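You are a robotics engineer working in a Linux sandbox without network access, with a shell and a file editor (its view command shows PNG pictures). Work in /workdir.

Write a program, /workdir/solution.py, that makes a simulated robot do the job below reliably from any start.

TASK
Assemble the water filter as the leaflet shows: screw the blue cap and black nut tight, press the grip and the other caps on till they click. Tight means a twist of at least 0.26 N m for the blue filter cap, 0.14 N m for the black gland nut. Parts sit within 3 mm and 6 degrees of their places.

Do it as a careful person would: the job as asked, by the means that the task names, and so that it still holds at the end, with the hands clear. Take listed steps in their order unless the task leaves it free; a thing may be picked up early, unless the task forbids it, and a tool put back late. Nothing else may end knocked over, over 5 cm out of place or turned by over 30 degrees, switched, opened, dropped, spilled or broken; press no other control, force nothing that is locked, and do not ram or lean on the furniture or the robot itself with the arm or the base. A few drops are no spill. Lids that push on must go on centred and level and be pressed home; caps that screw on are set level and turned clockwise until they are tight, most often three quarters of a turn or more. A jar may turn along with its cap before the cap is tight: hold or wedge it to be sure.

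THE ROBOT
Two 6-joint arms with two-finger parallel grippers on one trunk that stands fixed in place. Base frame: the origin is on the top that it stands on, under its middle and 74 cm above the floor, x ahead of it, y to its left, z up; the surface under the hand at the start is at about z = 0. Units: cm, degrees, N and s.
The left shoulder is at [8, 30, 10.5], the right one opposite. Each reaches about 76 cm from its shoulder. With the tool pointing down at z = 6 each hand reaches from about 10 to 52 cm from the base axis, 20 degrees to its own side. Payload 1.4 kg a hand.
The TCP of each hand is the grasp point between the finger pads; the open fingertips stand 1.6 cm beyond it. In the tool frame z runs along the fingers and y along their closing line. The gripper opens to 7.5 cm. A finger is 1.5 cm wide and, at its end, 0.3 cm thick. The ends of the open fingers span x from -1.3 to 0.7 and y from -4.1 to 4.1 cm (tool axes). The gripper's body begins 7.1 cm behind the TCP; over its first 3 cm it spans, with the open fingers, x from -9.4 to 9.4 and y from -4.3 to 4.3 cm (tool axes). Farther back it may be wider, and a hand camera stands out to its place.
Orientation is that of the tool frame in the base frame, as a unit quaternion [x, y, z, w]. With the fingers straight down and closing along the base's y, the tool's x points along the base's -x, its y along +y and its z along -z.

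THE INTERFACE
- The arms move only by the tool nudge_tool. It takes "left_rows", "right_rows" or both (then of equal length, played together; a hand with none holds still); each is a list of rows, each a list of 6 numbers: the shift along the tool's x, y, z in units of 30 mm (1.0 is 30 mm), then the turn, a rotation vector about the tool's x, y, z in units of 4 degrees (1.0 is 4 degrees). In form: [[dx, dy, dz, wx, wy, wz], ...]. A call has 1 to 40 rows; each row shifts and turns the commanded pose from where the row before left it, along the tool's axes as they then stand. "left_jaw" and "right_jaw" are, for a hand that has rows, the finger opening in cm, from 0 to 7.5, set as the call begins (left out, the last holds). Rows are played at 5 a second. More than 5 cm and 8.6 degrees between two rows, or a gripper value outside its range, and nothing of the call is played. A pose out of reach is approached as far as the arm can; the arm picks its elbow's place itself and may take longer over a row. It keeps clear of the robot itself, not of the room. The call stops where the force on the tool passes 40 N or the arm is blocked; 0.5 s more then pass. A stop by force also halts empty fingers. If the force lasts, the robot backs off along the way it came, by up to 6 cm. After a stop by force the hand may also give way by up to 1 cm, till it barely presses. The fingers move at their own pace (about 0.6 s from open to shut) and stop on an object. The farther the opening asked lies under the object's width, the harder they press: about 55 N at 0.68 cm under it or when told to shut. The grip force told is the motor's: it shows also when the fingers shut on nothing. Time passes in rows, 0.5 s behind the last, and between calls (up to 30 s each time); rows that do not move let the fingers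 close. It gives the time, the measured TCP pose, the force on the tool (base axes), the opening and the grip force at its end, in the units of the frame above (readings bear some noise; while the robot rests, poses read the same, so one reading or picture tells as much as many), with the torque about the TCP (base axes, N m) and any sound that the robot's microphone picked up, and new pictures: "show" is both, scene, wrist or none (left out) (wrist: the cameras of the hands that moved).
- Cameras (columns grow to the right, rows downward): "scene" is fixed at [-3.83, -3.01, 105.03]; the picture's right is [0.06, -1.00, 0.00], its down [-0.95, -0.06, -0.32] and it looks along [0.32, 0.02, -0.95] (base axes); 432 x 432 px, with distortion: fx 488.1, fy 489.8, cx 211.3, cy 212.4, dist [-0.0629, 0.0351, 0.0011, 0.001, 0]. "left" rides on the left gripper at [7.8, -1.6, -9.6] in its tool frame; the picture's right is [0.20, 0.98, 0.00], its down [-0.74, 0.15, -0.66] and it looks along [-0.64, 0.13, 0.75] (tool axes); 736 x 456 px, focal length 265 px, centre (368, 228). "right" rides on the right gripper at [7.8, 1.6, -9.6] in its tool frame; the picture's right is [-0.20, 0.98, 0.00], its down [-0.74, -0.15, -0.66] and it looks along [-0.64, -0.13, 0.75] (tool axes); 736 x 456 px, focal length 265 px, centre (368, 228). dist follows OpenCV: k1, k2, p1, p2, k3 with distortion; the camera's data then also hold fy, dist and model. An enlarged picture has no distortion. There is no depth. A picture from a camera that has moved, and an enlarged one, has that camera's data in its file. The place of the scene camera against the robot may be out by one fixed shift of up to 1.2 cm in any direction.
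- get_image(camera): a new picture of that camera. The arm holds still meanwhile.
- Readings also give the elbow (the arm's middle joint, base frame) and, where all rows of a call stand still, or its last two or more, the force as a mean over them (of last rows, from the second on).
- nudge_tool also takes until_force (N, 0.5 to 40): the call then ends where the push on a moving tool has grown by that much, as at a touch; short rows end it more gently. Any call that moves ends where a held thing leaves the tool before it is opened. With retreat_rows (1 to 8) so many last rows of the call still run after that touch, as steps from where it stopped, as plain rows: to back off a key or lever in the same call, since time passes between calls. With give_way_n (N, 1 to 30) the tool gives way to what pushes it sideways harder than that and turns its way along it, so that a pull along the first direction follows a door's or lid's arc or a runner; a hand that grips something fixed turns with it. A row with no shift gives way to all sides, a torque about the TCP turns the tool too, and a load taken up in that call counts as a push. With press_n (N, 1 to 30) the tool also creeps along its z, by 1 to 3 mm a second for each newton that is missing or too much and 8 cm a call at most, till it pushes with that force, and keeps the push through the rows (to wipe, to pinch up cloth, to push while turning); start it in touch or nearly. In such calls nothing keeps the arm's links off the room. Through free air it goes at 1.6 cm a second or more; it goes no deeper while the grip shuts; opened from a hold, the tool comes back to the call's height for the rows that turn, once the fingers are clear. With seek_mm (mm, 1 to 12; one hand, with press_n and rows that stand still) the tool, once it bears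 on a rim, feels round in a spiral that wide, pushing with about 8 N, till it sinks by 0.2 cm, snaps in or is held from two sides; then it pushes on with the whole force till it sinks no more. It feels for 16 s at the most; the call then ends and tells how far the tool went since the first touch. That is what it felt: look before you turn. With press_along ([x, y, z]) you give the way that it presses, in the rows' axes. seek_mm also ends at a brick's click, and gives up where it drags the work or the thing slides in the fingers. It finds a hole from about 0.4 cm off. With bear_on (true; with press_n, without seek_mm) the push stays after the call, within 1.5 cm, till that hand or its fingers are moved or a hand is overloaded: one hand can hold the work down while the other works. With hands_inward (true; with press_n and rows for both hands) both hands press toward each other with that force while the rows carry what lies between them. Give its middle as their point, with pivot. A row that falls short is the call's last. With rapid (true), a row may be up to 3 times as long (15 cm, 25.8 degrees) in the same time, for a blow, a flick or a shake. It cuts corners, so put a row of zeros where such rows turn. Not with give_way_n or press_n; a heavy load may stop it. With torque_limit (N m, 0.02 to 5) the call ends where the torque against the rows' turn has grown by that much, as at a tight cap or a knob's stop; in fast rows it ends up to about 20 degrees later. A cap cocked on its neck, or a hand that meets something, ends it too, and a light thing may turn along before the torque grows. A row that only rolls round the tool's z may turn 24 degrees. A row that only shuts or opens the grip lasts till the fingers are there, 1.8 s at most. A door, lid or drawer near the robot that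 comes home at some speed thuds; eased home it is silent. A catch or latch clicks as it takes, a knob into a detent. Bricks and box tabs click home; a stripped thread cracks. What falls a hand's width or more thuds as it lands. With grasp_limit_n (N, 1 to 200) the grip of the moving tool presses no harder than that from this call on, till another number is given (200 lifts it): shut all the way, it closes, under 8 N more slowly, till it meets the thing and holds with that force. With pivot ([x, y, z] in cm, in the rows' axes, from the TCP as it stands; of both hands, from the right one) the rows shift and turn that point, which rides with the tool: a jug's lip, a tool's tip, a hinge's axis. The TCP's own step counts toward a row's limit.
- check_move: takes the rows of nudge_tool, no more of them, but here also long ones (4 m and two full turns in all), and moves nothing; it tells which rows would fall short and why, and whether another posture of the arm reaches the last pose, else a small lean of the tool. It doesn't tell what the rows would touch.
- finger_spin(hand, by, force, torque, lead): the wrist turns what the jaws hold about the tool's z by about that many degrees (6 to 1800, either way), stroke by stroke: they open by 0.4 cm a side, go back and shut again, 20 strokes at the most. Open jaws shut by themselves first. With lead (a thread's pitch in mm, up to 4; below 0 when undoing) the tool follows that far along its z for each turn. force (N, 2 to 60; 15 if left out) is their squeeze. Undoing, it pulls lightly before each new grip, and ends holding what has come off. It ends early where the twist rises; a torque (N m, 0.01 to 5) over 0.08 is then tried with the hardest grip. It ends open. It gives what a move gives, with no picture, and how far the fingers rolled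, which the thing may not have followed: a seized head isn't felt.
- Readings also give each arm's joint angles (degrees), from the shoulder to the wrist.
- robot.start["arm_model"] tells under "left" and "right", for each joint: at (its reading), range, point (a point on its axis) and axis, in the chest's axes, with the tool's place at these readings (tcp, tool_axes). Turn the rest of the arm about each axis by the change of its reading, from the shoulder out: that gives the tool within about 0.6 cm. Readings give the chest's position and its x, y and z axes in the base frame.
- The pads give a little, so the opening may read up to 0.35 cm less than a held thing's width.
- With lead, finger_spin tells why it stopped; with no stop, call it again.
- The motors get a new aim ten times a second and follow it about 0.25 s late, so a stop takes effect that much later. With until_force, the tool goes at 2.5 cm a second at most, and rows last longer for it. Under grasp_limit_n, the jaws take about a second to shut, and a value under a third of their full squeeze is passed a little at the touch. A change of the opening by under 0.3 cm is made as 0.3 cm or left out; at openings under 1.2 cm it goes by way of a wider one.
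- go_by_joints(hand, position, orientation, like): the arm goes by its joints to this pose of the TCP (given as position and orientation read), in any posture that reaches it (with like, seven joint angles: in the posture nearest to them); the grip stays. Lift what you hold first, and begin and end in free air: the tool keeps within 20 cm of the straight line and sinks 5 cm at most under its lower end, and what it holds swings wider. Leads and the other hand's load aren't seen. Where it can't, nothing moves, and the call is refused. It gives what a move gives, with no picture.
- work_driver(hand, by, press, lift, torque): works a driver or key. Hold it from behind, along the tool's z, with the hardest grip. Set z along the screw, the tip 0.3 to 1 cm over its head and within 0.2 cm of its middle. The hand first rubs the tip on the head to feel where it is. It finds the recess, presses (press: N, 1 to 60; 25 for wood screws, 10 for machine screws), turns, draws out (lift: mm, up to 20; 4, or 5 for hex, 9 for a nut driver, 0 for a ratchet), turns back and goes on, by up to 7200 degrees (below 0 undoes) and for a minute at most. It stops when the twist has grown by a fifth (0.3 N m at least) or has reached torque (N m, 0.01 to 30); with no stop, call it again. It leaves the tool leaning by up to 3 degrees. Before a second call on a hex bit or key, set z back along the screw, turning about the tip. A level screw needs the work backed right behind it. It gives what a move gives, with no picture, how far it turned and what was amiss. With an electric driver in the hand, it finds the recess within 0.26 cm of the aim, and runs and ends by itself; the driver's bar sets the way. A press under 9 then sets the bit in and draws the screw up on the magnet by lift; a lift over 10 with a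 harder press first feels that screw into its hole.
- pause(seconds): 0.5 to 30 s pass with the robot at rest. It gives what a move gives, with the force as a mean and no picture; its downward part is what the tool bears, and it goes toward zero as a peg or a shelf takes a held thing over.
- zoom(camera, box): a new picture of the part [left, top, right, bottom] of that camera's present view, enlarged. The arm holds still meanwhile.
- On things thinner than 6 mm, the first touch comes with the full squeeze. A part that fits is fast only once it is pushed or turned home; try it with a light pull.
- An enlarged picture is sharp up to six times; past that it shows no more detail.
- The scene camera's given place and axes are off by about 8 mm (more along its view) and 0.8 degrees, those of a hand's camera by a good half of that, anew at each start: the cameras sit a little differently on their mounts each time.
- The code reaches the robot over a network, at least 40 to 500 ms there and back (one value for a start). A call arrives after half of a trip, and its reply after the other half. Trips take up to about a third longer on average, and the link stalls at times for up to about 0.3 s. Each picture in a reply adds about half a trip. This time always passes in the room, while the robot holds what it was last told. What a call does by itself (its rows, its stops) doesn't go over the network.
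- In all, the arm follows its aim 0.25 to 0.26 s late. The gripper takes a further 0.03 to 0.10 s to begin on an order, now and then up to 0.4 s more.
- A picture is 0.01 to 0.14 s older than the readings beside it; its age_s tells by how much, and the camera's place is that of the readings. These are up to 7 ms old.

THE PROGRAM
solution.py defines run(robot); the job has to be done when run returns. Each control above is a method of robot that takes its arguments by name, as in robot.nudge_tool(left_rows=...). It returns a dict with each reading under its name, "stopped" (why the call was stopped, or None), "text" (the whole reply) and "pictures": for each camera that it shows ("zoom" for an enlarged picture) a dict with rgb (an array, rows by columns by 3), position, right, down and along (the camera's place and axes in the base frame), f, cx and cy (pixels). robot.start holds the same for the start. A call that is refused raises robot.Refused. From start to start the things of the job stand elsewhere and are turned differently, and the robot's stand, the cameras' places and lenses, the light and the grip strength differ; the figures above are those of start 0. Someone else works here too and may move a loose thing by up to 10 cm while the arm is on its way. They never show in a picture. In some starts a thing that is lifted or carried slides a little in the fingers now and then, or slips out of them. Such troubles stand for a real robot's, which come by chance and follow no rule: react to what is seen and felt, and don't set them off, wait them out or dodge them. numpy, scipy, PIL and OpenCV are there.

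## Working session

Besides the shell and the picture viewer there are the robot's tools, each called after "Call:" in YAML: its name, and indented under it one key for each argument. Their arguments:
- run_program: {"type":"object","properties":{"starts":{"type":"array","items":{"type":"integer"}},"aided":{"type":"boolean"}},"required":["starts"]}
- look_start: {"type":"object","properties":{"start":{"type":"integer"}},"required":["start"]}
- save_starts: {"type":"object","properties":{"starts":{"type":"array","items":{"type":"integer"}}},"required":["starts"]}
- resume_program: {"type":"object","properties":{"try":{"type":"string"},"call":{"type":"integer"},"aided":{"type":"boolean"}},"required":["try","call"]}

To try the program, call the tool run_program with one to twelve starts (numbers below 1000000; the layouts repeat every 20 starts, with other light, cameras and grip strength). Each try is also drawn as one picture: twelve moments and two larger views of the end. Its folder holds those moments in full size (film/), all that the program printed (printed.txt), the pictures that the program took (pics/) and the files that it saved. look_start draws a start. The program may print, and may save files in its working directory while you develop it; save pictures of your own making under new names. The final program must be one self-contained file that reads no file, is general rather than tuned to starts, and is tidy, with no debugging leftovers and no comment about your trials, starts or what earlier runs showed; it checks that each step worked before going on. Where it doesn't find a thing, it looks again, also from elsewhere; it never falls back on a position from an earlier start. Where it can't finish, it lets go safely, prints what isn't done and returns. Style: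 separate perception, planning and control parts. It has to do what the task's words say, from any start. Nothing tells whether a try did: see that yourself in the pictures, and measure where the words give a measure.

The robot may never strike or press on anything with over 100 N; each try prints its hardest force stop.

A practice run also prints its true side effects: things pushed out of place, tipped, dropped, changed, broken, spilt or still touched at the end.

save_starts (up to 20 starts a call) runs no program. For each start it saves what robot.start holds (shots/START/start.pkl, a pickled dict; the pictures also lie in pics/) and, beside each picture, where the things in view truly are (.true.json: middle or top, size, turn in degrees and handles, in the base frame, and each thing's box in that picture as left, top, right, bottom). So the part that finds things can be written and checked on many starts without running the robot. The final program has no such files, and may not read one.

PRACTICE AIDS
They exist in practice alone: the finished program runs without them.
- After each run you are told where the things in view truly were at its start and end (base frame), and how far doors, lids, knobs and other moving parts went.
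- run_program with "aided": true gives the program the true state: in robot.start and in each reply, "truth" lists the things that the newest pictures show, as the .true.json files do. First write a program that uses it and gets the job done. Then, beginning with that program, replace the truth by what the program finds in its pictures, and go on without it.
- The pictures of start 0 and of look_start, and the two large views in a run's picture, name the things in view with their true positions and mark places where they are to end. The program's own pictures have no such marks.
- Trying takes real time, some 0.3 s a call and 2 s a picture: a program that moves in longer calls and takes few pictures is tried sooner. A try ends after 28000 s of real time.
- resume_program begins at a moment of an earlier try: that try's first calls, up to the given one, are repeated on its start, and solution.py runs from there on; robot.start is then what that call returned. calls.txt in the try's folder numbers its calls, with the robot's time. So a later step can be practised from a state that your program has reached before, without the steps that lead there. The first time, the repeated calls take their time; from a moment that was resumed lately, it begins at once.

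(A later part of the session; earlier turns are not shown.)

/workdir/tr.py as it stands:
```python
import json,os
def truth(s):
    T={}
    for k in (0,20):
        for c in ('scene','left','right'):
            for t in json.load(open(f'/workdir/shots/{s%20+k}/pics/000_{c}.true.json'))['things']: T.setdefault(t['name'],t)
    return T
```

```bash
cd /workdir; cat src/g_grasp.py src/h_eyes.py src/i_moves.py
```

```text
from src.f_look import *  # DEV
# =====================================================================================================================
# PLANNING: grasps
# =====================================================================================================================

PAD = np.array([0, 0, 1.3])
SPINS = np.array([pose(R=rot(UP * a * DEG)) for a in range(0, 360, 10)])
HOVER, STANDOFF, JAW_ROOM, RELEASE_ROOM = 0.7, 4.0, 2.4, 1.0


def grasp(part, lean, height=None):
    """The part's pose in the tool frame, with the fingers leaning from its axis by so many degrees."""
    R = rot(Y * (math.pi + lean * DEG))
    return pose(PAD - R[:, 2] * (part.grip_at if height is None else height), R)


def grasps(part):
    """Ways to hold a part, each with a cost. A ring is held by its wall, with its hole to either side."""
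    if part.wall:
        return [(shifted(grasp(part, lean, 0.5 + abs(lean) / 110), Y * side * (part.radius - part.wall / 2)), abs(lean) / 12)
                for lean in range(-10, 26, 5) for side in (1, -1)]
    best = 5 if part.mirror else 17
    return [(grasp(part, lean), abs(lean - best) / 20) for lean in range(-10, 66, 5)]


def between_pads(part, in_hand, meant):
    """The part's pose in the tool frame once the closing fingers have centred it."""
    axis, held = unit(in_hand[:3, 2] * (1, 0, 1)), apply(in_hand, UP * part.grip_at)
    return aligned(in_hand, (held[0], meant[1, 3], held[2]) - axis * part.grip_at, axis)


def backed_off(T, by):
    """Hand poses drawn back, half along the fingers and half upward."""
    T = np.array(T)
    T[..., :3, 3] += by * unit(UP - T[..., :3, 2])
    return T


def raised(T, by):
    T = np.array(T)
    T[..., 2, 3] += by
    return T


def comfort(arm, ways, gap, things, least=0.12):
    """Rates ways (n x k poses of the hand) by joint leeway and free room; -inf where one isn't passable."""
    score, n = np.full(len(ways), -np.inf), np.arange(len(ways))
    q, leeway = arm.postures(ways[:, 0])
    room = np.full(len(ways), 9.0)
    for k in range(ways.shape[1]):
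        if k:
            q, more = arm.postures(ways[n, k])
            leeway = np.minimum(leeway, more)
        n, q, leeway, room = (a[leeway > 2 * LIMIT_MARGIN] for a in (n, q, leeway, room))
        if not len(n):
            return score
        balls = arm.balls(q, gap, load=False)
        room = np.minimum(room, np.minimum(clearance(balls, things), clearance(balls[:, :FINGERS_FROM], things) - 0.5))
    score[n] = np.where(room > least, np.minimum(leeway / DEG, 15) / 10 + 1.5 * np.minimum(room, 1), -np.inf)
    return score


def release_height(part, in_hand):
    """How low the part's foot can go before the fingertips come down on what takes it."""
    if part.rest:
        return part.seat
    tips = apply(inv(in_hand), [(0.62, 0, 1.6), (-0.55, 0, 1.6)])[:, 2].min()
    return max(part.seat, part.entry + 0.2 - tips)


def fitting_scores(arm, part, in_hand, things):
    """Rates each spin of the part about its axis for putting it in its place."""
    low = release_height(part, in_hand)
    levels = [low, (low + part.over) / 2, max(part.over, low) + HOVER + 0.8]
    ways = np.stack([pose((*part.site, z)) @ SPINS @ inv(in_hand) for z in levels], axis=1)
    ways = np.concatenate([ways, backed_off(ways[:, :1], 3.0)], axis=1)
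    return comfort(arm, ways, part.width + RELEASE_ROOM, things, 0.05)


def picking_scores(arm, part, T, in_hand, things):
    """Rates each spin about the part's axis for taking it up from the pose T."""
    hands = T @ SPINS @ inv(in_hand)
    ways = np.stack([hands, backed_off(hands, 1.5), backed_off(hands, STANDOFF), raised(hands, 3.0)], axis=1)
    return comfort(arm, ways, min(part.width + JAW_ROOM, 7.5), things), hands


class Plan:
    def __init__(self, score, arm, in_hand, hand, rest=None):
        self.score, self.arm, self.in_hand, self.hand, self.rest = score, arm, in_hand, hand, rest


def direct_plan(arms, part, things):
    """The best grasp with which one hand can both take the part and put it in its place, or None."""
    plans = []
    for arm in arms:
        for in_hand, cost in grasps(part):
            picks, hands = picking_scores(arm, part, part.T, in_hand, things)
            if picks.max() > -np.inf:
                score = picks.max() + fitting_scores(arm, part, in_hand, things).max() - cost
                plans.append(Plan(score, arm, in_hand, hands[picks.argmax()]))
    return max((plan for plan in plans if plan.score > -np.inf), key=lambda plan: plan.score, default=None)


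def stroke_plan(arms, part, things):
    """The grasp with which a hand can turn a cap the farthest clockwise in one stroke, and how far that is."""
    best, reach = Plan(-np.inf, None, None, None), 0
    for arm in arms:
        for lean in range(0, 36, 5):
            in_hand = grasp(part, lean)
            hands = pose((*part.site, part.rest)) @ SPINS @ inv(in_hand)
            ways = np.stack([hands, raised(hands, part.seat - part.rest), backed_off(hands, 2.5)], axis=1)
            free = comfort(arm, ways, part.width + RELEASE_ROOM, things, 0.1) > -np.inf
            for k in np.flatnonzero(free):
                steps = min(int(np.argmin(np.r_[np.roll(free, -k - 1)[::-1], False])) - 1, 19)
                score = steps - abs(lean - 10) / 6
                if score > best.score and steps > 2:
                    best, reach = Plan(score, arm, in_hand, hands[k]), steps * 10 * DEG
    return best, reach
from src.g_spot import *  # DEV
# =====================================================================================================================
# PERCEPTION: what is known of the bench, and measuring with the hands' cameras
# =====================================================================================================================

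class Bench:
    """Where everything is believed to be, in the work frame."""

    def __init__(self):
        self.parts = leaflet_parts()
        self.base = np.eye(4)
        self.leaflet = None
        self.board_found = False
        self.unknown_height = 13.0

    @property
    def furniture(self):
        return [TABLE.at(self.base), POST.at(self.base)] + ([] if self.leaflet is None else [LEAFLET.at(self.leaflet)])

    def landmarks(self, without=None):
        return [BOARD, BODY] + [part.thing() for part in self.parts if part.placed and not part.wobbles and part is not without]

    def loose(self, without=None):
        return [part.thing() for part in self.parts
                if part.T is not None and (part.wobbles or not part.placed) and part is not without]

    def things(self, without=None):
        return self.furniture + (self.landmarks(without) + self.loose(without) if self.board_found else [])

    def obstacles(self, without=None):
        """The things, and the room that things not yet found may take up."""
        unknown = [BACK_OF_TABLE.at(self.base)] if self.leaflet is None else []
        if self.unknown_height:
            unknown.append(Thing([box(OTHER, (12, 80), (-90, 70), (0, self.unknown_height))], self.base))
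        return self.things(without) + unknown

    def mouth(self, part):
        """The middle of the opening, or of the pin's end, that takes the part."""
        if part.onto is None:
            return np.r_[part.site, part.entry]
        return apply(part.onto.T, UP * part.onto.height)


class Eyes:
    def __init__(self, rig, bench):
        self.rig, self.bench = rig, bench

    def hands(self, without=None):
        arms = self.rig.arms.values()
        return [arm.hand() for arm in arms] + [arm.held.thing(arm.carried()) for arm in arms if arm.held not in (None, without)]

    def others(self, part):
        return self.bench.things(part) + self.hands(part)

    def find_mount(self, arm):
        """Measures where the camera sits, from the look of its own fingers."""
        tips = apply(arm.T, [(0, s * (arm.gap / 2 + 1), z) for s in (1, -1) for z in (2.5, -3)])
        views = [self.rig.picture(arm), self.rig.picture(arm, zoom_box(arm, tips, 0.6))]
        for view in views:
            view.T, view.labels = arm.told_mount, np.uint8(np.where(cv2.blur(view.rgb, (3, 3)).max(2) < 90, DARK, OTHER))
        scenes, fits = [(view, [Thing([PALM])]) for view in views], []
        for seed, shift in enumerate(sorted(itertools.product((0, 1.3, -1.3), repeat=3), key=norm)):
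            fingers = Thing(hand_solids(arm.gap), pose(shift))
            fits.append(Fit([fingers], scenes[:1], shift, spread(0.6, 0.5)).search(seed).refine())
            fit = max(fits, key=lambda each: each.score)
            if seed > 2 and fit.support > 0.62:
                break
        fit.scenes = scenes
        fit.refine((4, 3, 2, 1.5, 1.2))
        arm.mount = inv(fit.T) @ arm.told_mount
        DBG("mount", arm.side, fit)  # DBG
        return fit.support > 0.45

    def board_fit(self, arm, view, tries):
        prior = arm.pose_doubt() * 1.5 + spread(0.05, 0.1)
        scene = (view, self.bench.furniture + self.bench.loose() + self.hands())
        return best_fit(self.bench.landmarks(), [scene], arm.T[:3, 3], prior, tries, 0.7)

    def locate(self, arm, tries=3):
        """Takes a whole picture, and learns from the board in it where the hand truly is."""
        view = self.rig.picture(arm)
        fit = self.board_fit(arm, view, tries)
        DBG("locate", arm.side, fit)  # DBG
        arm.located = fit.support > 0.5 and fit.count > 50
        if arm.located:
            arm.learn(inv(fit.motion) @ arm.T, fit.prior, fit.cov)
            view.T = arm.T @ arm.mount
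        return view

    def close_up(self, arm, points, pad=0.8):
        return self.rig.picture(arm, zoom_box(arm, points, pad))

    def refit(self, arm, part):
        """Measures a part that should be about where it was. Returns whether it is there."""
        view = self.close_up(arm, apply(part.T, part.corners), 1.3)
        level = tilt(part.T) < 3 * DEG
        prior = part_spread(part.T, (0.4, 0.4, 0.1 if level else 0.3), 0.7 if level else 3)
        fit = part_fit(part, part.T, [(view, self.others(part))], part.middle(), prior)
        DBG("refit", part.name, fit)  # DBG
        part.T = fit.T if fit.support > 0.5 else None
        return part.T is not None

    def in_hand(self, arm, slack):
        """Measures anew how the held part sits in the fingers."""
        part = arm.held
        view = self.close_up(arm, apply(arm.carried(), part.corners))
        turn = frame_change(arm.T[:3, :3])
        prior = turn @ spread((0.25, 0.08, 0.25), (1, 4, 1)) @ turn.T * slack ** 2
        fit = part_fit(part, arm.carried(), [(view, self.others(part))], apply(arm.T, PAD), prior)
        DBG("inhand", part.name, fit)  # DBG
        if fit.support > 0.45:
            part.in_hand = inv(arm.T) @ fit.T
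        return fit.support > 0.45

    def at_work(self, arms, part, T):
        """Close views of a part at the pose T and of what takes it, each squared with the assembly's own edges."""
        mouth, onto = self.bench.mouth(part), part.onto
        reach = 2.6 if part.site == BIG else 1.7
        rim = np.array([(*np.add(part.site, (x, y)), z) for x in (-reach, reach) for y in (-reach, reach)
                        for z in (mouth[2], min(mouth[2], RIM + 1.5 * (part.site == BIG)) - 2)])
        corners = apply(T, part.corners)
        points = np.vstack([rim, corners[corners[:, 2] > rim[:, 2].min()]])
        views = []
        for arm in arms:
            view = self.close_up(arm, points, 0.5)
            scene = (view, self.bench.furniture + self.bench.loose(part) + self.hands(part) + [part.thing(T)])
            fit = best_fit(self.bench.landmarks(part), [scene], mouth, spread(0.12, 0.25))
            DBG("square", arm.side, fit)  # DBG
            if fit.support > 0.35:
                view.T = inv(fit.motion) @ view.T
            views.append(view)
        if onto is not None and onto.wobbles and T[2, 3] > part.entry:
            others = self.bench.things(onto) + self.hands(part) + [part.thing(T)]
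            fit = part_fit(onto, onto.T, [(view, others) for view in views], onto.T[:3, 3], part_spread(onto.T, 0.02, 3), 4)
            DBG("pin", onto.name, fit)  # DBG
            if fit.support > 0.4:
                onto.T = fit.T
        return [(view, self.others(part)) for view in views]

    def compare(self, holder, watchers, slack=1.0):
        """Measures the held part against what takes it, from all these cameras. Returns its pose, or None."""
        part = holder.held
        scenes = self.at_work([holder] + watchers, part, holder.carried())
        T = holder.carried()
        fit = part_fit(part, T, scenes, apply(holder.T, PAD), part_spread(T, 0.2 * slack, 2 * slack))
        DBG("compare", part.name, fit)  # DBG
        if fit.support < 0.4:
            return None
        part.in_hand = inv(holder.T) @ fit.T
        return fit.T

    def inspect(self, arms, part, guess):
        """Measures a part that was put in its place and let go. Returns its pose, or None."""
        scenes = self.at_work(arms, part, guess)
        if part.wobbles:
            fit = part_fit(part, guess, scenes, guess[:3, 3], part_spread(guess, (0.04, 0.04, 0.7), 3), 5)
        else:
            fit = part_fit(part, guess, scenes, apply(guess, UP * part.height * 0.8), part_spread(guess, (0.15, 0.15, 0.5), 2), 4)
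        DBG("inspect", part.name, fit)  # DBG
        return fit.T if fit.support > 0.4 else None
from src.h_eyes import *  # DEV
# =====================================================================================================================
# CONTROL: getting about
# =====================================================================================================================

PARKED = np.radians([0, -15, 95, 65, 90, 0])


class Mover:
    def __init__(self, rig, bench, eyes):
        self.rig, self.bench, self.eyes = rig, bench, eyes

    def other_balls(self, arm):
        other = self.rig.other(arm)
        return other.balls(other.q[None])[0]

    def travel(self, arm, q, shoo=True):
        """Takes the arm to a posture round all that is in the way. Returns whether it found a way."""
        other = self.rig.other(arm)
        if shoo and clearance(arm.balls(q[None]), [], self.other_balls(arm))[0] < 4:
            self.park(other)
        path = find_path(arm, q, self.bench.obstacles(), self.other_balls(arm))
        if path is None:
            return shoo and self.park(other) and self.travel(arm, q, False)
        pace = (4.2, 7.6) if arm.held is None else (3.0, 6.0)
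        stopped = self.rig.follow(arm, path, *pace)
        if stopped or np.abs(arm.q - q).max() > 5 * DEG:
            raise Trouble(f"the {arm.side} arm was held up on its way: {stopped}")
        return True

    def go(self, arm, T):
        q, leeway = arm.postures(T[None])
        if leeway[0] < 0 or not self.travel(arm, q[0]):
            raise Trouble(f"the {arm.side} arm finds no way")

    def park(self, arm):
        return np.abs(arm.q - PARKED).max() < 3 * DEG or self.travel(arm, PARKED, False)

    def settle(self, arm, goal, point, tolerance=0.07, tries=3):
        """Moves straight to the goal, and takes up what friction leaves over at a point of the tool."""
        for _ in range(tries):
            self.rig.straight(arm, goal, 1.0, 3.0)
            miss = twist_between(arm.T, goal, apply(arm.T, point))
            LOG("settle", miss[:3], miss[3:] / DEG, arm.force)  # DBG
            if norm(miss[:3]) < tolerance and norm(miss[3:]) < 0.8 * DEG:
                break

    def look_at(self, arm, points, distance, elevation, screens, cost=None, keep_off=None):
        """Takes the arm to where its camera sees the points well past the screens. Returns whether there is such a place."""
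        target = np.mean(points, axis=0)
        q, cameras = viewpoints(arm, target, distance, elevation, 5000, len(self.rig.reply["text"]))
        camera = arm.T @ arm.mount
        seen = apply(inv(camera), target)
        if (distance[0] < seen[2] < distance[1] and norm(seen[:2] / seen[2] - (0, -0.35)) < 0.45
                and elevation[0] < 90 - angle(camera[:3, 3] - target, UP) / DEG < elevation[1]):
            q, cameras = np.vstack([q, arm.q]), np.vstack([cameras, camera[None]])
        eyes = cameras[:, :3, 3]
        costs = 0.25 * np.abs(q - arm.q).sum(1) - 0.5 * np.all(q == arm.q, axis=1) + (0 if cost is None else cost(eyes))
        rated = []
        for k in np.argsort(costs)[:400]:
            if len(rated) > 3 and costs[k] > min(rated)[0]:
                break
            if clearance(arm.balls(q[k][None]), self.bench.obstacles(), keep_off)[0] > 2.0:
                hidden = np.mean(cast(screens, eyes[k], unit(points - eyes[k]))[0] < np.linalg.norm(points - eyes[k], axis=1) - 0.3)
                if hidden < 0.8:
                    rated.append((costs[k] + 4 * hidden, k))
        for _, k in sorted(rated)[:5]:
            if np.all(q[k] == arm.q) or self.travel(arm, q[k], keep_off is None):
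                return True
        return False
```

```bash
cd /workdir; cat src/j_skills.py src/k_find.py; cat devhook.py build.py
```

```text
from src.i_moves import *  # DEV
# =====================================================================================================================
# CONTROL: taking a part and putting it in its place
# =====================================================================================================================

LEAD = 0.26 / (2 * math.pi)   # of both threads, cm for each radian
TWIST_NOISE = 0.18            # N m that the joints' friction may add to the reading


class Fitter:
    def __init__(self, robot):
        self.rig, self.bench = Rig(robot), Bench()
        self.eyes = Eyes(self.rig, self.bench)
        self.mover = Mover(self.rig, self.bench, self.eyes)
        self.arms = list(self.rig.arms.values())

    def reach_for(self, part, plan):
        """Brings the open fingers round the part, aiming by the hand's own camera."""
        arm, hand = plan.arm, plan.hand
        self.mover.go(arm, backed_off(hand, STANDOFF))
        self.rig.jaw(arm, part.width + JAW_ROOM)
        self.eyes.locate(arm)
        for _ in range(3):
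            if not part.mirror and not self.eyes.refit(arm, part):
                raise Trouble(f"the {part.name} isn't where it was")
            hand = aligned(hand @ plan.in_hand, part.T[:3, 3], part.T[:3, 2]) @ inv(plan.in_hand)
            if norm(backed_off(hand, STANDOFF)[:3, 3] - arm.T[:3, 3]) < 0.6:
                break
            self.rig.straight(arm, backed_off(hand, STANDOFF))
        if self.rig.straight(arm, hand, 1.0, 3.0, until_force=16):
            self.rig.straight(arm, backed_off(hand, STANDOFF))
            raise Trouble(f"the fingers ran into something on their way to the {part.name}")
        self.mover.settle(arm, hand, PAD, 0.12)

    def take(self, part, plan):
        arm = plan.arm
        self.reach_for(part, plan)
        self.rig.play(arm, [STILL] * 6, 0, grasp_limit_n=part.squeeze)
        LOG("gripped", arm.gap, arm.grip, arm.force)  # DBG
        if not arm.holds(part):
            self.rig.jaw(arm, part.width + JAW_ROOM)
            self.rig.straight(arm, backed_off(arm.T, STANDOFF))
            part.T = None
            raise Trouble(f"the fingers missed the {part.name}")
        part.in_hand = between_pads(part, inv(arm.T) @ part.T, plan.in_hand)
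        arm.held, part.T, part.placed = part, None, False
        self.rig.straight(arm, raised(arm.T, 3.0), 0.8)
        self.check_hold(arm)
        if not part.mirror:
            self.eyes.in_hand(arm, 1.0)
        LOG("lifted", arm.gap, arm.grip, twist_between(plan.in_hand, aligned(plan.in_hand, part.in_hand[:3, 3], part.in_hand[:3, 2]), PAD))  # DBG

    def check_hold(self, arm):
        if not arm.holds(arm.held):
            raise Trouble(f"the {arm.held.name} has slipped out")

    def let_go(self, arm):
        part = arm.held
        part.T = arm.carried()
        self.rig.jaw(arm, part.width + (0.6 if part.wall else RELEASE_ROOM))
        arm.held = None
        self.rig.straight(arm, raised(arm.T, 2.5) if part.wall else backed_off(arm.T, 3.0))

    def bring(self, arm):
        """Carries the part over its place, and has the other hand watch from the side. Returns the watchers."""
        part = arm.held
        scores = fitting_scores(arm, part, part.in_hand, self.bench.obstacles())
        if scores.max() == -np.inf:
            raise Trouble(f"the {part.name} can't be put in as it is held")
        mouth = self.bench.mouth(part)
        over = pose((*mouth[:2], part.over + HOVER)) @ SPINS[scores.argmax()] @ inv(part.in_hand)
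        self.mover.go(arm, raised(over, 0.8))
        self.check_hold(arm)
        self.eyes.locate(arm)
        return [] if part.mirror else self.watch(arm, mouth, raised(over, part.entry + 0.4 - part.over - HOVER))

    def watch(self, arm, mouth, hand):
        part, watcher = arm.held, self.rig.other(arm)
        own = unit(((hand @ arm.mount)[:3, 3] - mouth)[:2])
        low = raised(hand, release_height(part, part.in_hand) - part.entry - 0.4)
        sweep = arm.balls(arm.postures(np.array([arm.T, hand, low, backed_off(hand, 3)]))[0]).reshape(-1, 4)
        ring = apply(hand @ part.in_hand, [(part.radius * math.cos(a), part.radius * math.sin(a), z)
                                           for a in np.arange(12) * 30 * DEG for z in (0, min(part.height, 2))])
        screens = [BODY, arm.hand().at(hand)] + self.bench.loose() + [
            p.thing() for p in self.bench.parts if p.placed and p.site != part.site]

        def cost(eyes):
            sight = unit(eyes - mouth)
            return 3 * (unit(sight[:, :2]) @ own) ** 2 + 2 * sight[:, 2] ** 2 + 0.04 * np.linalg.norm(eyes - mouth, axis=1)

        if not self.mover.look_at(watcher, ring, (17, 48), (8, 65), screens, cost, sweep):
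            return []
        self.eyes.locate(watcher)
        LOG("watcher", (watcher.T @ watcher.mount)[:3, 3] - mouth, "own", own)  # DBG
        return [watcher]

    def upright_at(self, arm, foot):
        """The hand's pose that holds its part upright with the foot there."""
        return aligned(arm.carried(), foot) @ inv(arm.held.in_hand)

    def line_up(self, arm, watchers, z, slack=1.5, over=None):
        """Corrects the held part's pose till the cameras show it upright and in line with what takes it."""
        part = arm.held
        for attempt in range(6):
            aim = self.bench.mouth(part)[:2] if over is None else over
            self.mover.settle(arm, self.upright_at(arm, np.r_[aim, z]), part.in_hand[:3, 3], 0.08, 2)
            self.check_hold(arm)
            T = self.eyes.compare(arm, watchers, slack if attempt == 0 else 0.7)
            if T is None:
                raise Trouble(f"the {part.name} can't be seen in the hand")
            aim = self.bench.mouth(part)[:2] if over is None else over
            LOG("line_up", T[:3, 3] - np.r_[aim, z], swing(UP, T[:3, 2]) / DEG)  # DBG
            if norm(T[:2, 3] - aim) < 0.09 + 0.02 * attempt and tilt(T) < (1.2 + 0.3 * attempt) * DEG and abs(T[2, 3] - z) < 0.25:
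                return
        raise Trouble(f"the {part.name} won't line up")

    def lower(self, arm, z):
        """Lowers the held part straight down, softly. Returns whether its foot got to that height."""
        goal = raised(arm.T, z - arm.carried()[2, 3])
        stopped = self.rig.straight(arm, goal, 0.5, until_force=18)
        short = arm.T[2, 3] - goal[2, 3]
        LOG("lower", z, "short", short, stopped, arm.force)  # DBG
        if stopped or short > 0.3:
            self.rig.through(arm, [raised(arm.T, 0.1)], bearing=True)
            return False
        return True

    def enter(self, arm, watchers):
        """Gets the foot of the part into, or over, what takes it."""
        part = arm.held
        low = part.rest or release_height(part, part.in_hand)
        for _ in range(4):
            self.line_up(arm, watchers, part.entry + 0.4)
            z = max(low, part.entry - 0.7)
            if self.lower(arm, z):
                T = self.eyes.compare(arm, watchers)
                LOG("entered", None if T is None else (T[:3, 3] - np.r_[self.bench.mouth(part)[:2], z], swing(UP, T[:3, 2]) / DEG))  # DBG
                if T is not None and T[2, 3] < z + 0.35 and norm(T[:2, 3] - self.bench.mouth(part)[:2]) < 0.3 and tilt(T) < 5 * DEG:
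                    return
            self.rig.straight(arm, raised(arm.T, part.entry + 0.8 - min(z, arm.carried()[2, 3])))
        raise Trouble(f"the {part.name} won't go in")

    def put_in(self, arm):
        """Puts the held part in its place. A part that clicks is pressed home; a screw cap is left on its thread."""
        part, watchers = arm.held, self.bring(arm)
        low = part.rest or release_height(part, part.in_hand)
        heard = len(self.rig.sounds)
        if part.mirror:
            self.mover.settle(arm, self.upright_at(arm, np.r_[part.site, low]), PAD, 0.1)
            self.check_hold(arm)
        elif part.wall:
            self.line_up(arm, watchers, part.entry + 0.4)
            self.line_up(arm, watchers, low - 0.1, 0.7)
        else:
            self.enter(arm, watchers)
            if part.onto is not None and part.onto.wobbles and part.finish == "screw":
                part.onto.T = pose((*part.site, part.onto.T[2, 3]))
                self.line_up(arm, watchers, RIM + 0.4, 1.0, np.array(part.site))
            if arm.carried()[2, 3] > low + 0.5:
                self.rig.straight(arm, self.upright_at(arm, np.r_[self.bench.mouth(part)[:2], low + 0.3]), 0.8, until_force=18)
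            self.lower(arm, low)
        if part.finish == "click":
            self.press(arm, heard)
        self.let_go(arm)
        return watchers

    def press(self, arm, heard):
        """Presses the held part down, a little more each time, till it clicks."""
        part, hand = arm.held, arm.T
        for depth in np.arange(0.25, 2.1, 0.25):
            if len(self.rig.sounds) > heard:
                break
            stopped = self.rig.through(arm, [raised(hand, -depth)], bearing=True)
            LOG("press", depth, arm.carried()[2, 3], arm.force, stopped)  # DBG
            if stopped:
                break
        self.rig.through(arm, [raised(arm.T, 0.1)], bearing=True)
        return len(self.rig.sounds) > heard

    def screw(self, part):
        """Turns a cap that lies on its thread clockwise, stroke by stroke, till it is tight."""
        plan, reach = stroke_plan(self.arms, part, self.bench.obstacles(part))
        if plan.arm is None:
            raise Trouble(f"no hand can turn the {part.name}")
        arm, centre, turned = plan.arm, np.r_[part.site, part.rest], 0.0
        LOG("strokes", arm.side, tilt(inv(plan.in_hand) @ pose(R=rot(X * math.pi))) / DEG, reach / DEG)  # DBG
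        self.mover.park(self.rig.other(arm))
        self.rig.jaw(arm, part.width + RELEASE_ROOM + 0.4)
        self.mover.go(arm, backed_off(plan.hand, 2.5))
        self.eyes.locate(arm)
        stalls = 0
        for count in range(math.ceil(4.5 * 2 * math.pi / reach)):
            sunk = min(max(turned - math.pi, 0) * LEAD, part.rest - part.seat)
            start = raised(plan.hand, -sunk)
            self.mover.settle(arm, start, PAD, 0.12, 2)
            self.rig.play(arm, [STILL] * 3, 0, grasp_limit_n=200)
            held = arm.holds(part)
            done, twist = self.stroke(arm, part, raised(start, -0.15), centre, reach) if held else (0.0, 0.0)
            turned, stalls = turned + done, stalls + (done < reach / 2)
            LOG("stroke", done / DEG, turned / DEG, twist, arm.gap, (arm.T @ plan.in_hand)[:3, 3])  # DBG
            self.rig.jaw(arm, part.width + RELEASE_ROOM + 0.4)
            if twist > part.twist + TWIST_NOISE or stalls > 2 or not held:
                break
            if count == 0:
                self.eyes.locate(arm)
            self.rig.through(arm, arc(arc(start, centre, -done)[-1], centre, done), 4.0, 7.6)
        self.rig.straight(arm, backed_off(arm.T, 2.5))
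        if twist <= part.twist + TWIST_NOISE:
            raise Trouble(f"the {part.name} didn't get tight")
        return arm

    def stroke(self, arm, part, start, centre, reach):
        """One clockwise stroke. Returns how far the hand turned, and the twist that the cap then bore at rest."""
        def progress():
            return (twist_between(arm.T, start)[5] + 20 * DEG) % (2 * math.pi) - 20 * DEG

        def way(begin, end):
            return arc(arc(start, centre, -begin, -begin * LEAD)[-1], centre, begin - end, (begin - end) * LEAD)

        stopped = self.rig.through(arm, way(0, reach), 2.0, 6.0, bearing=True, torque_limit=0.2)
        aim, twist = progress(), 0.0
        LOG("   turn", aim / DEG, arm.twist_on(centre), arm.force, bool(stopped))  # DBG
        for _ in range(6 if stopped else 0):
            if twist > part.twist + 2 * TWIST_NOISE or aim > reach:
                break
            stopped = self.rig.through(arm, way(aim, aim + 2.5 * DEG), bearing=True)
            aim, twist = aim + 2.5 * DEG, max(twist, arm.twist_on(centre))
            LOG("   tighten", aim / DEG, progress() / DEG, arm.twist_on(centre), arm.force, stopped)  # DBG
            if stopped:
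                break
        self.rig.through(arm, [arm.T], bearing=True)
        return progress(), twist

    def fit(self, part):
        plan = direct_plan(self.arms, part, self.bench.obstacles(part))
        LOG("PLAN", part.name, plan.arm.side, angle(plan.in_hand[:3, 2], -UP) / DEG)  # DBG
        self.take(part, plan)
        watchers = self.put_in(plan.arm)
        guess = pose((*part.site, part.rest if part.finish == "screw" else part.seat))
        T = guess if part.mirror else self.eyes.inspect([plan.arm] + watchers, part, guess)
        LOG("seated", None if T is None else (T[:3, 3], swing(UP, T[:3, 2]) / DEG))  # DBG
        part.T, part.placed = guess if T is None else T, True
        if part.finish == "screw":
            SAVE(self, "screw")  # DBG
            arm = self.screw(part)
            T = self.eyes.inspect([arm], part, pose((*part.site, part.seat)))
            LOG("tight", None if T is None else (T[:3, 3], swing(UP, T[:3, 2]) / DEG))  # DBG
            part.T = pose((*part.site, part.seat))
from src.j_skills import *  # DEV
# =====================================================================================================================
# PERCEPTION: finding the board, the leaflet and the parts
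# =====================================================================================================================

class Finder:
    SURVEY = ((24, 14), (46, 10), (46, 38), (26, 48))

    def __init__(self, rig, bench, eyes, mover):
        self.rig, self.bench, self.eyes, self.mover = rig, bench, eyes, mover
        self.arms = list(rig.arms.values())

    def overlook(self, arm, x, y, distance=(30, 40)):
        """Brings the camera over a place on the arm's own side of the table."""
        target = apply(self.bench.base, [(x, y if arm.side == "left" else -y, 0)])
        return self.mover.look_at(arm, target, distance, (58, 88), [])

    def find_board(self):
        for x, y in ((34, 12), (30, 6), (38, 18)):
            for arm in self.arms:
                self.overlook(arm, x, y, (34, 44))
            views = [self.rig.picture(arm) for arm in self.arms]
            middle = board_guess([(view, self.eyes.hands()) for view in views])
            LOG("board", middle[:3, 3], rotvec(middle[:3, :3]) / DEG)  # DBG
            start, fits = self.bench.base, []
            guesses = [pose((3, 0, 0)) @ inv(middle @ pose(R=rot(UP * flip))) @ start for flip in (0, math.pi)]
            for base in guesses:
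                self.set_base(base, 0 if fits else 1.5)
                for arm, view in zip(self.arms, views):
                    view.T = arm.T @ arm.mount
                fits.append(sum(self.eyes.board_fit(arm, view, 4).score for arm, view in zip(self.arms, views)))
            LOG("flips", fits)  # DBG
            self.set_base(guesses[np.argmax(fits)], 0)
            for arm in self.arms:
                self.eyes.locate(arm, 8)
            if all(arm.located for arm in self.arms):
                self.bench.board_found = True
                return
        raise Trouble("the board with the pump body can't be found")

    def set_base(self, base, doubt):
        self.bench.base = base
        for arm in self.arms:
            arm.set_work(base, doubt, doubt)

    def survey(self, places):
        """Views of the table from above, with what stands in their way."""
        scenes = []
        for x, y in places:
            for arm in self.arms:
                if self.overlook(arm, x, y):
                    scenes.append((self.eyes.locate(arm), self.eyes.hands()))
        return scenes
import pickle as _pk, time as _tm, os as _os
np.set_printoptions(precision=2,suppress=True,linewidth=200)
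_R=[None]
class Logged:
    """dev only: records calls and replies"""
    most=1100; limit=3000
    def __init__(s, robot, n=0):
        s.t0=_tm.time()
        s._r=robot; s.start=robot.start; s.Refused=robot.Refused; s.n=n; s.t=0; _R[0]=s
        s._f=open('log.stream','wb'); s._put('start',{},robot.start); s._l=open('dbg.txt','w'); _os.makedirs('dbg',exist_ok=True)
    def _put(s,name,kw,r):
        if isinstance(r,dict):
            s.t=r.get('time',s.t)
            r=dict(r); r['pictures']={k:{**p,'rgb':cv2.imencode('.jpg',np.asarray(p['rgb']),[cv2.IMWRITE_JPEG_QUALITY,97,cv2.IMWRITE_JPEG_SAMPLING_FACTOR,cv2.IMWRITE_JPEG_SAMPLING_FACTOR_444])[1]} for k,p in r.get('pictures',{}).items()}
        _pk.dump((name,kw,r),s._f); s._f.flush()
    def __getattr__(s,name):
        def f(**kw):
            s.n+=1
            if s.n>s.most or _tm.time()-s.t0>s.limit: LOG('WATCHDOG'); raise SystemExit('watchdog')
            try: r=getattr(s._r,name)(**kw)
            except s.Refused as e:
                s._put(name,kw,str(e)); raise
            s._put(name,kw,r)
            odd={k:str(v)[:110] for k,v in r.items() if not k.startswith(('left','right','chest','taken','stops so')) and 'times;' not in k and k not in('text','time','pictures','truth') and v is not None}
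            if odd: LOG('  !',name,odd)
            return r
        return f
def LOG(*a):
    s=_R[0]; print(f'[{s.n} {s.t:.0f}s]',*[round(x,2) if isinstance(x,float) else x for x in a],file=s._l,flush=True)
def DBG(kind,name,fit):
    s=_R[0]; LOG('   ',kind,name,fit.twist[:3],fit.twist[3:]/DEG,'sup',fit.support,fit.count,'sc',float(fit.score))
    ims=[]
    for v,others in fit.scenes:
        im=(255*(v.rgb[:,:,::-1]/255.)**.7).astype(np.uint8).copy()
        o=Outline(v,[t.at(fit.motion@t.T) for t in fit.things],others,np.zeros(3),5.0)
        if len(o):
            for p,m,c in zip(o.pixels,*o.measure(1.0)): cv2.circle(im,(int(p[0]*16),int(p[1]*16)),14,(0,255,0) if abs(m)<1.2 and c>.15 else (255,0,255),-1,cv2.LINE_AA,4)
        cv2.putText(im,f'{s.n} {kind} {name} {fit.support:.2f}',(5,20),0,.7,(0,0,255),2); ims.append(im)
    if kind in('compare','inspect','refit','inhand','pin'):
        sol=lambda t:[(type(x).__name__,vars(x)) for x in t.solids]
        with open('scenes.stream','ab') as f: _pk.dump((s.n,kind,name,fit.T,[(cv2.imencode('.jpg',v.rgb,[1,96])[1],v.f,v.centre,v.T,[(sol(t),t.T) for t in o]) for v,o in fit.scenes]),f)
    for k,im in enumerate(ims): cv2.imwrite(f'dbg/{s.n:04d}_{kind}{k}.jpg',im,[cv2.IMWRITE_JPEG_QUALITY,85])
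def SAVE(F,tag=''):
    import sys,types; m=types.ModuleType(Fitter.__module__); m.__dict__.update(globals()); sys.modules[Fitter.__module__]=m
    r=F.rig.robot; rep=F.rig.reply; F.rig.robot=None; F.rig.reply={'text':rep['text']}
    _pk.dump(F,open(f'ck_{r.n}.pkl','wb')); F.rig.robot=r; F.rig.reply=rep; LOG('SAVE',tag)
class _U(_pk.Unpickler):
    def find_class(s,m,n): return globals()[n] if n in globals() and m.split('.')[0] not in('numpy','scipy','builtins') else super().find_class(m,n)
def RESTORE(robot,run,n):
    F=_U(open(f'/workdir/runs/{run}/ck_{n}.pkl','rb')).load(); F.rig.robot=Logged(robot,n)
    for p,q in zip(F.bench.parts,leaflet_parts()):
        for k,v in vars(q).items():
            if k not in('T','in_hand','placed','onto'): setattr(p,k,v)
    F.rig.call('pause',seconds=.5); return F
START=int(_os.getcwd().split('start')[-1]) if 'start' in _os.getcwd() else 0
def TRUTH():
    import json; T={}
    for k in range(3):
      for c in ('scene','left','right'):
        fn=f'/workdir/shots/{START%20+20*k}/pics/000_{c}.true.json'
        if _os.path.exists(fn):
            for t in json.load(open(fn))['things']: T.setdefault(t['name'],t)
    return T
def TRUE(p):
    t=[t for n,t in TRUTH().items() if p.name.split()[0 if 'cap' in p.name else -1] in n.split()]
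    return t[0] if t else None
def WAKE(F):
    up=[[0,0,-.5,0,0,0]]+[[0,0,-.5,0,-1,0]]*4
    F.rig.call('nudge_tool',left_rows=up,right_rows=up)
    for a in F.arms: F.eyes.find_mount(a)
def AIDED(F):
    TR=TRUTH(); b=TR['filter pump body']['centre']; W=pose([-b[0],-b[1],0]); F.bench.base=W; F.bench.board_found=True; F.bench.unknown_height=0
    for a in F.arms: a.set_work(W,0,0)
    lf=TR['water filter leaflet']; F.bench.leaflet=W@pose([*lf['centre'][:2],0],rot(UP*(lf['yaw']+90)*DEG))@pose([-9.65,0,0])
    for p in F.bench.parts:
        t=TRUE(p)
        if p.T is None and t:
            c=apply(W,t['centre']); tl=t['tilt']*DEG; ax=np.array([np.sign(c[0])*math.sin(tl),0,math.cos(tl)]); p.T=axis_pose(c-ax*p.height/2,ax)
    WAKE(F)
    for a in F.arms:
        F.mover.look_at(a,np.array([[0,0,4.]]),(30,38),(45,80),[]); F.eyes.locate(a); F.mover.park(a); F.eyes.locate(a)
def KEEP(tag,scenes,F):
    sol=lambda t:[(type(x).__name__,vars(x)) for x in t.solids]
    with open('survey.stream','ab') as f: _pk.dump((tag,F.bench.base,[(cv2.imencode('.png',v.rgb)[1],v.f,v.centre,v.T,[(sol(t),t.T) for t in o],side,balls) for v,o,side,balls in scenes]),f)
import sys,re,glob
# usage: build.py main_file   (dev build)  |  build.py final
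def cat(fs,drop): return '\n\n'.join(''.join(l for l in open(f) if not l.rstrip().endswith(drop)).strip('\n')+'\n' for f in fs)
fs=sorted(glob.glob('src/?_*.py'))
if sys.argv[1]=='final': s=cat(fs,('# DEV','# DBG'))
else: s='import os\nos.environ["OMP_NUM_THREADS"]=os.environ["OPENBLAS_NUM_THREADS"]="1"\n'+cat(fs,('# DEV',))+'\n\n'+open('devhook.py').read()+'\n\n'+cat([sys.argv[1]],('# DEV',))
open('solution.py','w').write(s);compile(s,'solution.py','exec')
```

```bash
cd /workdir; cat t18.py sv.py m4.py m_collect.py
```

```text
from sv import *
import sys
LOOSE=['cartridge','blue cap','orange cap','strainer','yellow cap','black nut','red grip']
stands=[p.thing() for p in P.values() if p.stand]
import builtins
LAST=[0]
builtins.TRACE=lambda fits:LAST.__setitem__(0,' '.join(f'{tilt(f.T)/DEG:.0f}:{evidence(f):.0f}' for f,_ in fits))
k=int(sys.argv[1]); ims=[]
for r in RUNS[k::2]:
    TP,lf=true_parts(r); A=balanced(r); S=[s for s in A if s[0]=='survey']
    lf=leaflet_fit([(s[2],s[3]+[BOARD,BODY]) for s in S[:4]]).T
    ground=[BOARD,TABLE.at(S[0][1]),LEAFLET.at(lf)]; known=ground+[BODY]+stands; props=[BOARD,LEAFLET.at(lf),BODY]+stands
    for tag,base,v,o,side,balls in A:
        if tag=='survey' or tag not in TP: continue
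        p=P[tag]; c,tl=TP[tag]; t=time.time()
        w=v.without_grain(.25,c); G=open_ground(w,ground,[BODY]+stands+o)
        px=[q for q in patches(w,p,G) if norm(np.cross(c-w.eye,w.rays(q)))<math.hypot(p.radius,p.height/2)]
        if not px: print(r[-3:],tag,'NOPATCH'); continue
        poses=rest_poses(p,w,px[0],known)
        if not poses: print(r[-3:],tag,'NOPOSE'); continue
        fit,level=make_out(p,(v,known+o),[q for q in poses if can_rest(p,q[0],props,1.6)],props); e=p.middle(fit.T)-c; tt=tilt(fit.T)/DEG
        bad=norm(e)>.7 or abs(tt-tl)>7
        print(r[-3:],f'{tag:11s}',len(poses),'err',e,'tilt',round(tt),round(tl),'sup',round(fit.support,2),'sc',round(fit.score,2),fit.points,f'{time.time()-t:.1f}s',LAST[0],'BAD'*bad)
        if bad:
            im=crop(v,p.thing(fit.T),known+o,300); cv2.putText(im,f'{r[-3:]} {tag} {tt:.0f}/{tl}',(3,15),0,.5,(0,0,255),1); ims.append(im)
if ims: mont(ims,6,f'v/{"ab"[k]}.png')
from sc import *
from src.k_find import *
from tr import truth
def stream(run):
    out=[];f=open(f'/workdir/runs/{run}/survey.stream','rb')
    while True:
        try: tag,base,S=pickle.load(f)
        except Exception: return out
        j,fl,c,VT,o,side,balls=S[0]
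        out.append((tag,base,View(dict(rgb=cv2.imdecode(j,1),f=fl,cx=c[0]+.5,cy=c[1]+.5),VT),[mk(t) for t in o],side,balls))
RUNS=sorted(r.split('/')[-1] for r in glob.glob('/workdir/runs/02[12]_start1??'))
def true_parts(r):
    T=truth(int(r.split('start')[1])); b=np.array(T['filter pump body']['centre'])*[1,1,0]; out={}
    for p in P.values():
        t=[t for n,t in T.items() if p.name.split()[0 if 'cap' in p.name else -1] in n.split()]
        if t: out[p.name]=(np.array(t[0]['centre'])-b,t[0]['tilt'])
    lf=T.get('water filter leaflet')
    return out,(None if lf is None else pose([*(lf['centre']-b)[:2],0],rot(UP*(lf['yaw']+90)*DEG))@pose([-9.65,0,0]))
def balanced(r):
    S=stream(r); g={}
    for tag,base,v,o,side,balls in S:
        if tag=='survey' and side not in g:
            px,seen=shown(v,grid(np.arange(-6,13,1.),np.arange(-42,43,1.),BOARD_TOP).reshape(-1,3),[BOARD,BODY]+o)
            if seen.sum()>50:
                c=v.lookup(v.rgb,px[seen])+1.; g[side]=np.array([.84,1,.98])/np.median(c/c[:,1:2],axis=0)
    return [(tag,base,View(dict(rgb=v.rgb,f=v.f,cx=v.centre[0]+.5,cy=v.centre[1]+.5),v.T,g[side]),o,side,balls) for tag,base,v,o,side,balls in S]
def collect(F):
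    Logged.limit=900; WAKE(F); D=Finder(F.rig,F.bench,F.eyes,F.mover); D.find_board()
    b=TRUTH()['filter pump body']['centre']; LOG('BOARD',inv(F.bench.base)[:3,3],b,[a.errors[a.BASE]*[1,1,1,57,57,57] for a in F.arms])
    C={p:np.array(TRUE(p)['centre'])-[b[0],b[1],0] for p in F.bench.parts if p.T is None and TRUE(p)}; n={p:0 for p in C}
    for x,y in ((12,12),(12,-10),(12,38),(12,-34),(-7,38),(-8,-34),(-7,16),(-8,-12)):
        a=F.arms[y<0]
        if F.mover.look_at(a,np.array([[x,y,0.]]),(30,40),(58,88),[]):
            v=F.eyes.locate(a); KEEP('survey',[(v,F.eyes.hands(),a.side,F.mover.other_balls(a))],F)
            for p,c in C.items():
                if n[p]<2 and shown(v,c[None],F.eyes.hands())[1][0] and norm(c-v.eye)<45 and v.inside(v.project(c),25):
                    n[p]+=1; KEEP(p.name,[(F.eyes.close_up(a,c[None],math.hypot(p.radius,p.height/2)+1.5),F.eyes.hands(),a.side,None)],F)
        else: LOG('NOVIEW',x,y,a.side)
def run(robot):
    F=Fitter(Logged(robot)); P=F.bench.parts
    if START>=100: return collect(F)
    Logged.limit=1300; Logged.most=380
    AIDED(F)
    for k in ([7,8,9,10] if START<60 else [3,4]): SAVE(F,P[k].name); F.fit(P[k])
def run(robot):
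    robot=Logged(robot); rig=Rig(robot); L,R=rig.arms.values()
    TR={t['name']:t for t in robot.start['truth']['things']} if isinstance(robot.start['truth'],dict) else {t['name']:t for t in robot.start['truth']}
    b=TR['filter pump body']['centre']; W=pose([-b[0],-b[1],0])
    for a in (L,R): a.work=W; a.read(robot.start)
    lf=TR['water filter leaflet']['centre']
    obst=[TABLE,BOARD,BODY,Thing([box(OTHER,(-10,10),(-22,22),(0,27))],W@pose([lf[0],lf[1],0])),Thing([box(OTHER,(-10,6),(-8,8),(0,100))],W)]
    parts={}
    for n,t in TR.items():
        if n.split()[-1] in('cartridge','core','gasket','strainer','ball','piston','cap','nut','grip'):
            c=apply(W,t['centre']); parts[n]=(c,t['size']); z=t['foot_top_z']
            obst.append(Thing([Lathe(GREY,[(0,z[0]),(t['size'][0]/2+.3,z[0]),(t['size'][0]/2+.3,z[1]),(0,z[1])],c[:2])]))
    robot.nudge_tool(left_rows=[[0,0,-.5,0,0,0]]+[[0,0,-.5,0,-1,0]]*4,right_rows=[[0,0,-.5,0,0,0]]+[[0,0,-.5,0,-1,0]]*4)
    rig.call('pause',seconds=.5)
    out=[]
    def locate(a):
        v=rig.picture(a); prior=a.pose_doubt()*1.5+spread(.05,.1)
        f=max((Fit([BOARD,BODY],[(v,[a.hand(),TABLE])],a.T[:3,3],prior).search(s).refine() for s in range(2)),key=lambda f:f.score)
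        tw=twist_between(a.T,inv(f.motion)@a.T)
        print(a.side,'locate',np.round(tw[:3],2),np.round(tw[3:]/DEG,2),round(f.support,2),f.count,flush=True)
        if f.support>.6 and f.count>80: a.learn(inv(f.motion)@a.T,prior,f.cov)
        return robot.n
    def go(a,target,dist,elev,avoid,extra=[]):
        o=rig.other(a); ob=o.balls(o.q[None])[0]
        q,C=viewpoints(a,target,dist,elev,2500,seed=robot.n)
        if not len(q): return False
        ok=clearance(a.balls(q),obst,ob)>2.2; q,C=q[ok],C[ok]
        cost=np.abs(q-a.q).sum(1)*.2
        for d in avoid: cost+=3*np.maximum(unit(C[:,:3,3]-target)@d,.3)
        for k in np.argsort(cost)[:12]:
            e=C[k,:3,3]
            if cast([t for t in obst if t.gap(target[None])[0]>.3],e,unit(target-e)[None])[0][0]<norm(target-e): continue
            p=find_path(a,q[k],obst,ob,2.0)
            if p is None: continue
            st=rig.follow(a,p); print('moved',st,np.round(twist_between(a.reading,a.chain.forward(q[k][None])[0][0]),3),flush=True)
            avoid.append(unit(e-target)); return True
        return False
    def park(a):
        o=rig.other(a);p=find_path(a,np.radians([0,-15,95,65,90,0]),obst,o.balls(o.q[None])[0],2.0)
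        if p is not None: rig.follow(a,p)
    def shoot(a,name,c,pts):
        n=locate(a); v=rig.picture(a,zoom_box(a,pts,.7)); out.append((name,a.side,n,robot.n,v.T,a.T.copy(),c))
    for a in (L,R):
        if go(a,np.array([0,0,4.]),(30,38),(45,80),[]): locate(a)
        park(a)
    mode=int(abs(b[1]))
    if MODE(TR)=='all':
        for a in (L,R):
            jobs=[(n,c,s) for n,(c,s) in parts.items() if (c[1]+b[1]>3)==(a is L)]
            jobs+=[('big',np.array([*BIG,10.]),[5,5,3]),('pump',np.array([*PUMP,10.]),[3,3,3])] if a is R else [('inlet',np.array([*INLET,4.5]),[5,5,4]),('pump',np.array([*PUMP,10.]),[3,3,3]),('pistonfoot',np.array([9,17,3.]),[3,3,3])]
            for n,c,s in jobs:
                av=[]
                for el in ((15,32),(40,55),(65,88)):
                    if go(a,c,(15,24),el,av): shoot(a,n,c,c+np.array([(x,y,z) for x in(-1,1) for y in(-1,1) for z in(-1,1)])*np.array(s)*[.4,.4,.5])
            park(a)
    else:
        for a in (L,R):
            for n,(c,s) in parts.items():
                if TR[n]['tilt']>10 and (c[1]+b[1]>3)==(a is L):
                    av=[]
                    for el in ((25,45),(25,45),(45,65),(65,88)):
                        if go(a,c,(15,24),el,av): shoot(a,n,c,c+np.array([(x,y,z) for x in(-1,1) for y in(-1,1) for z in(-1,1)])*max(s)*.4)
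            park(a)
        for a,o,sg in((L,R,-1),(R,L,1)):
            for roll in (-80,0,80):
                q=np.radians([50,0,95,20,90,roll]); p=find_path(o,q,obst,a.balls(a.q[None])[0],2.0)
                if p is None: continue
                rig.follow(o,p,jaw=4.0); c=apply(o.T,[-2,0,-4]); av=[]
                for el in((-10,20),(20,60)):
                    if go(a,c,(22,30),el,av):
                        v=rig.picture(a,zoom_box(a,c[None],10)); out.append(('hand',a.side,None,robot.n,v.T,o.T.copy(),o.gap))
                park(a)
            park(o)
    _pk.dump(out,open('out.pkl','wb'))
def MODE(TR): return 'all' if max(t.get('tilt') or 0 for t in TR.values())<37 else 'odd'
```

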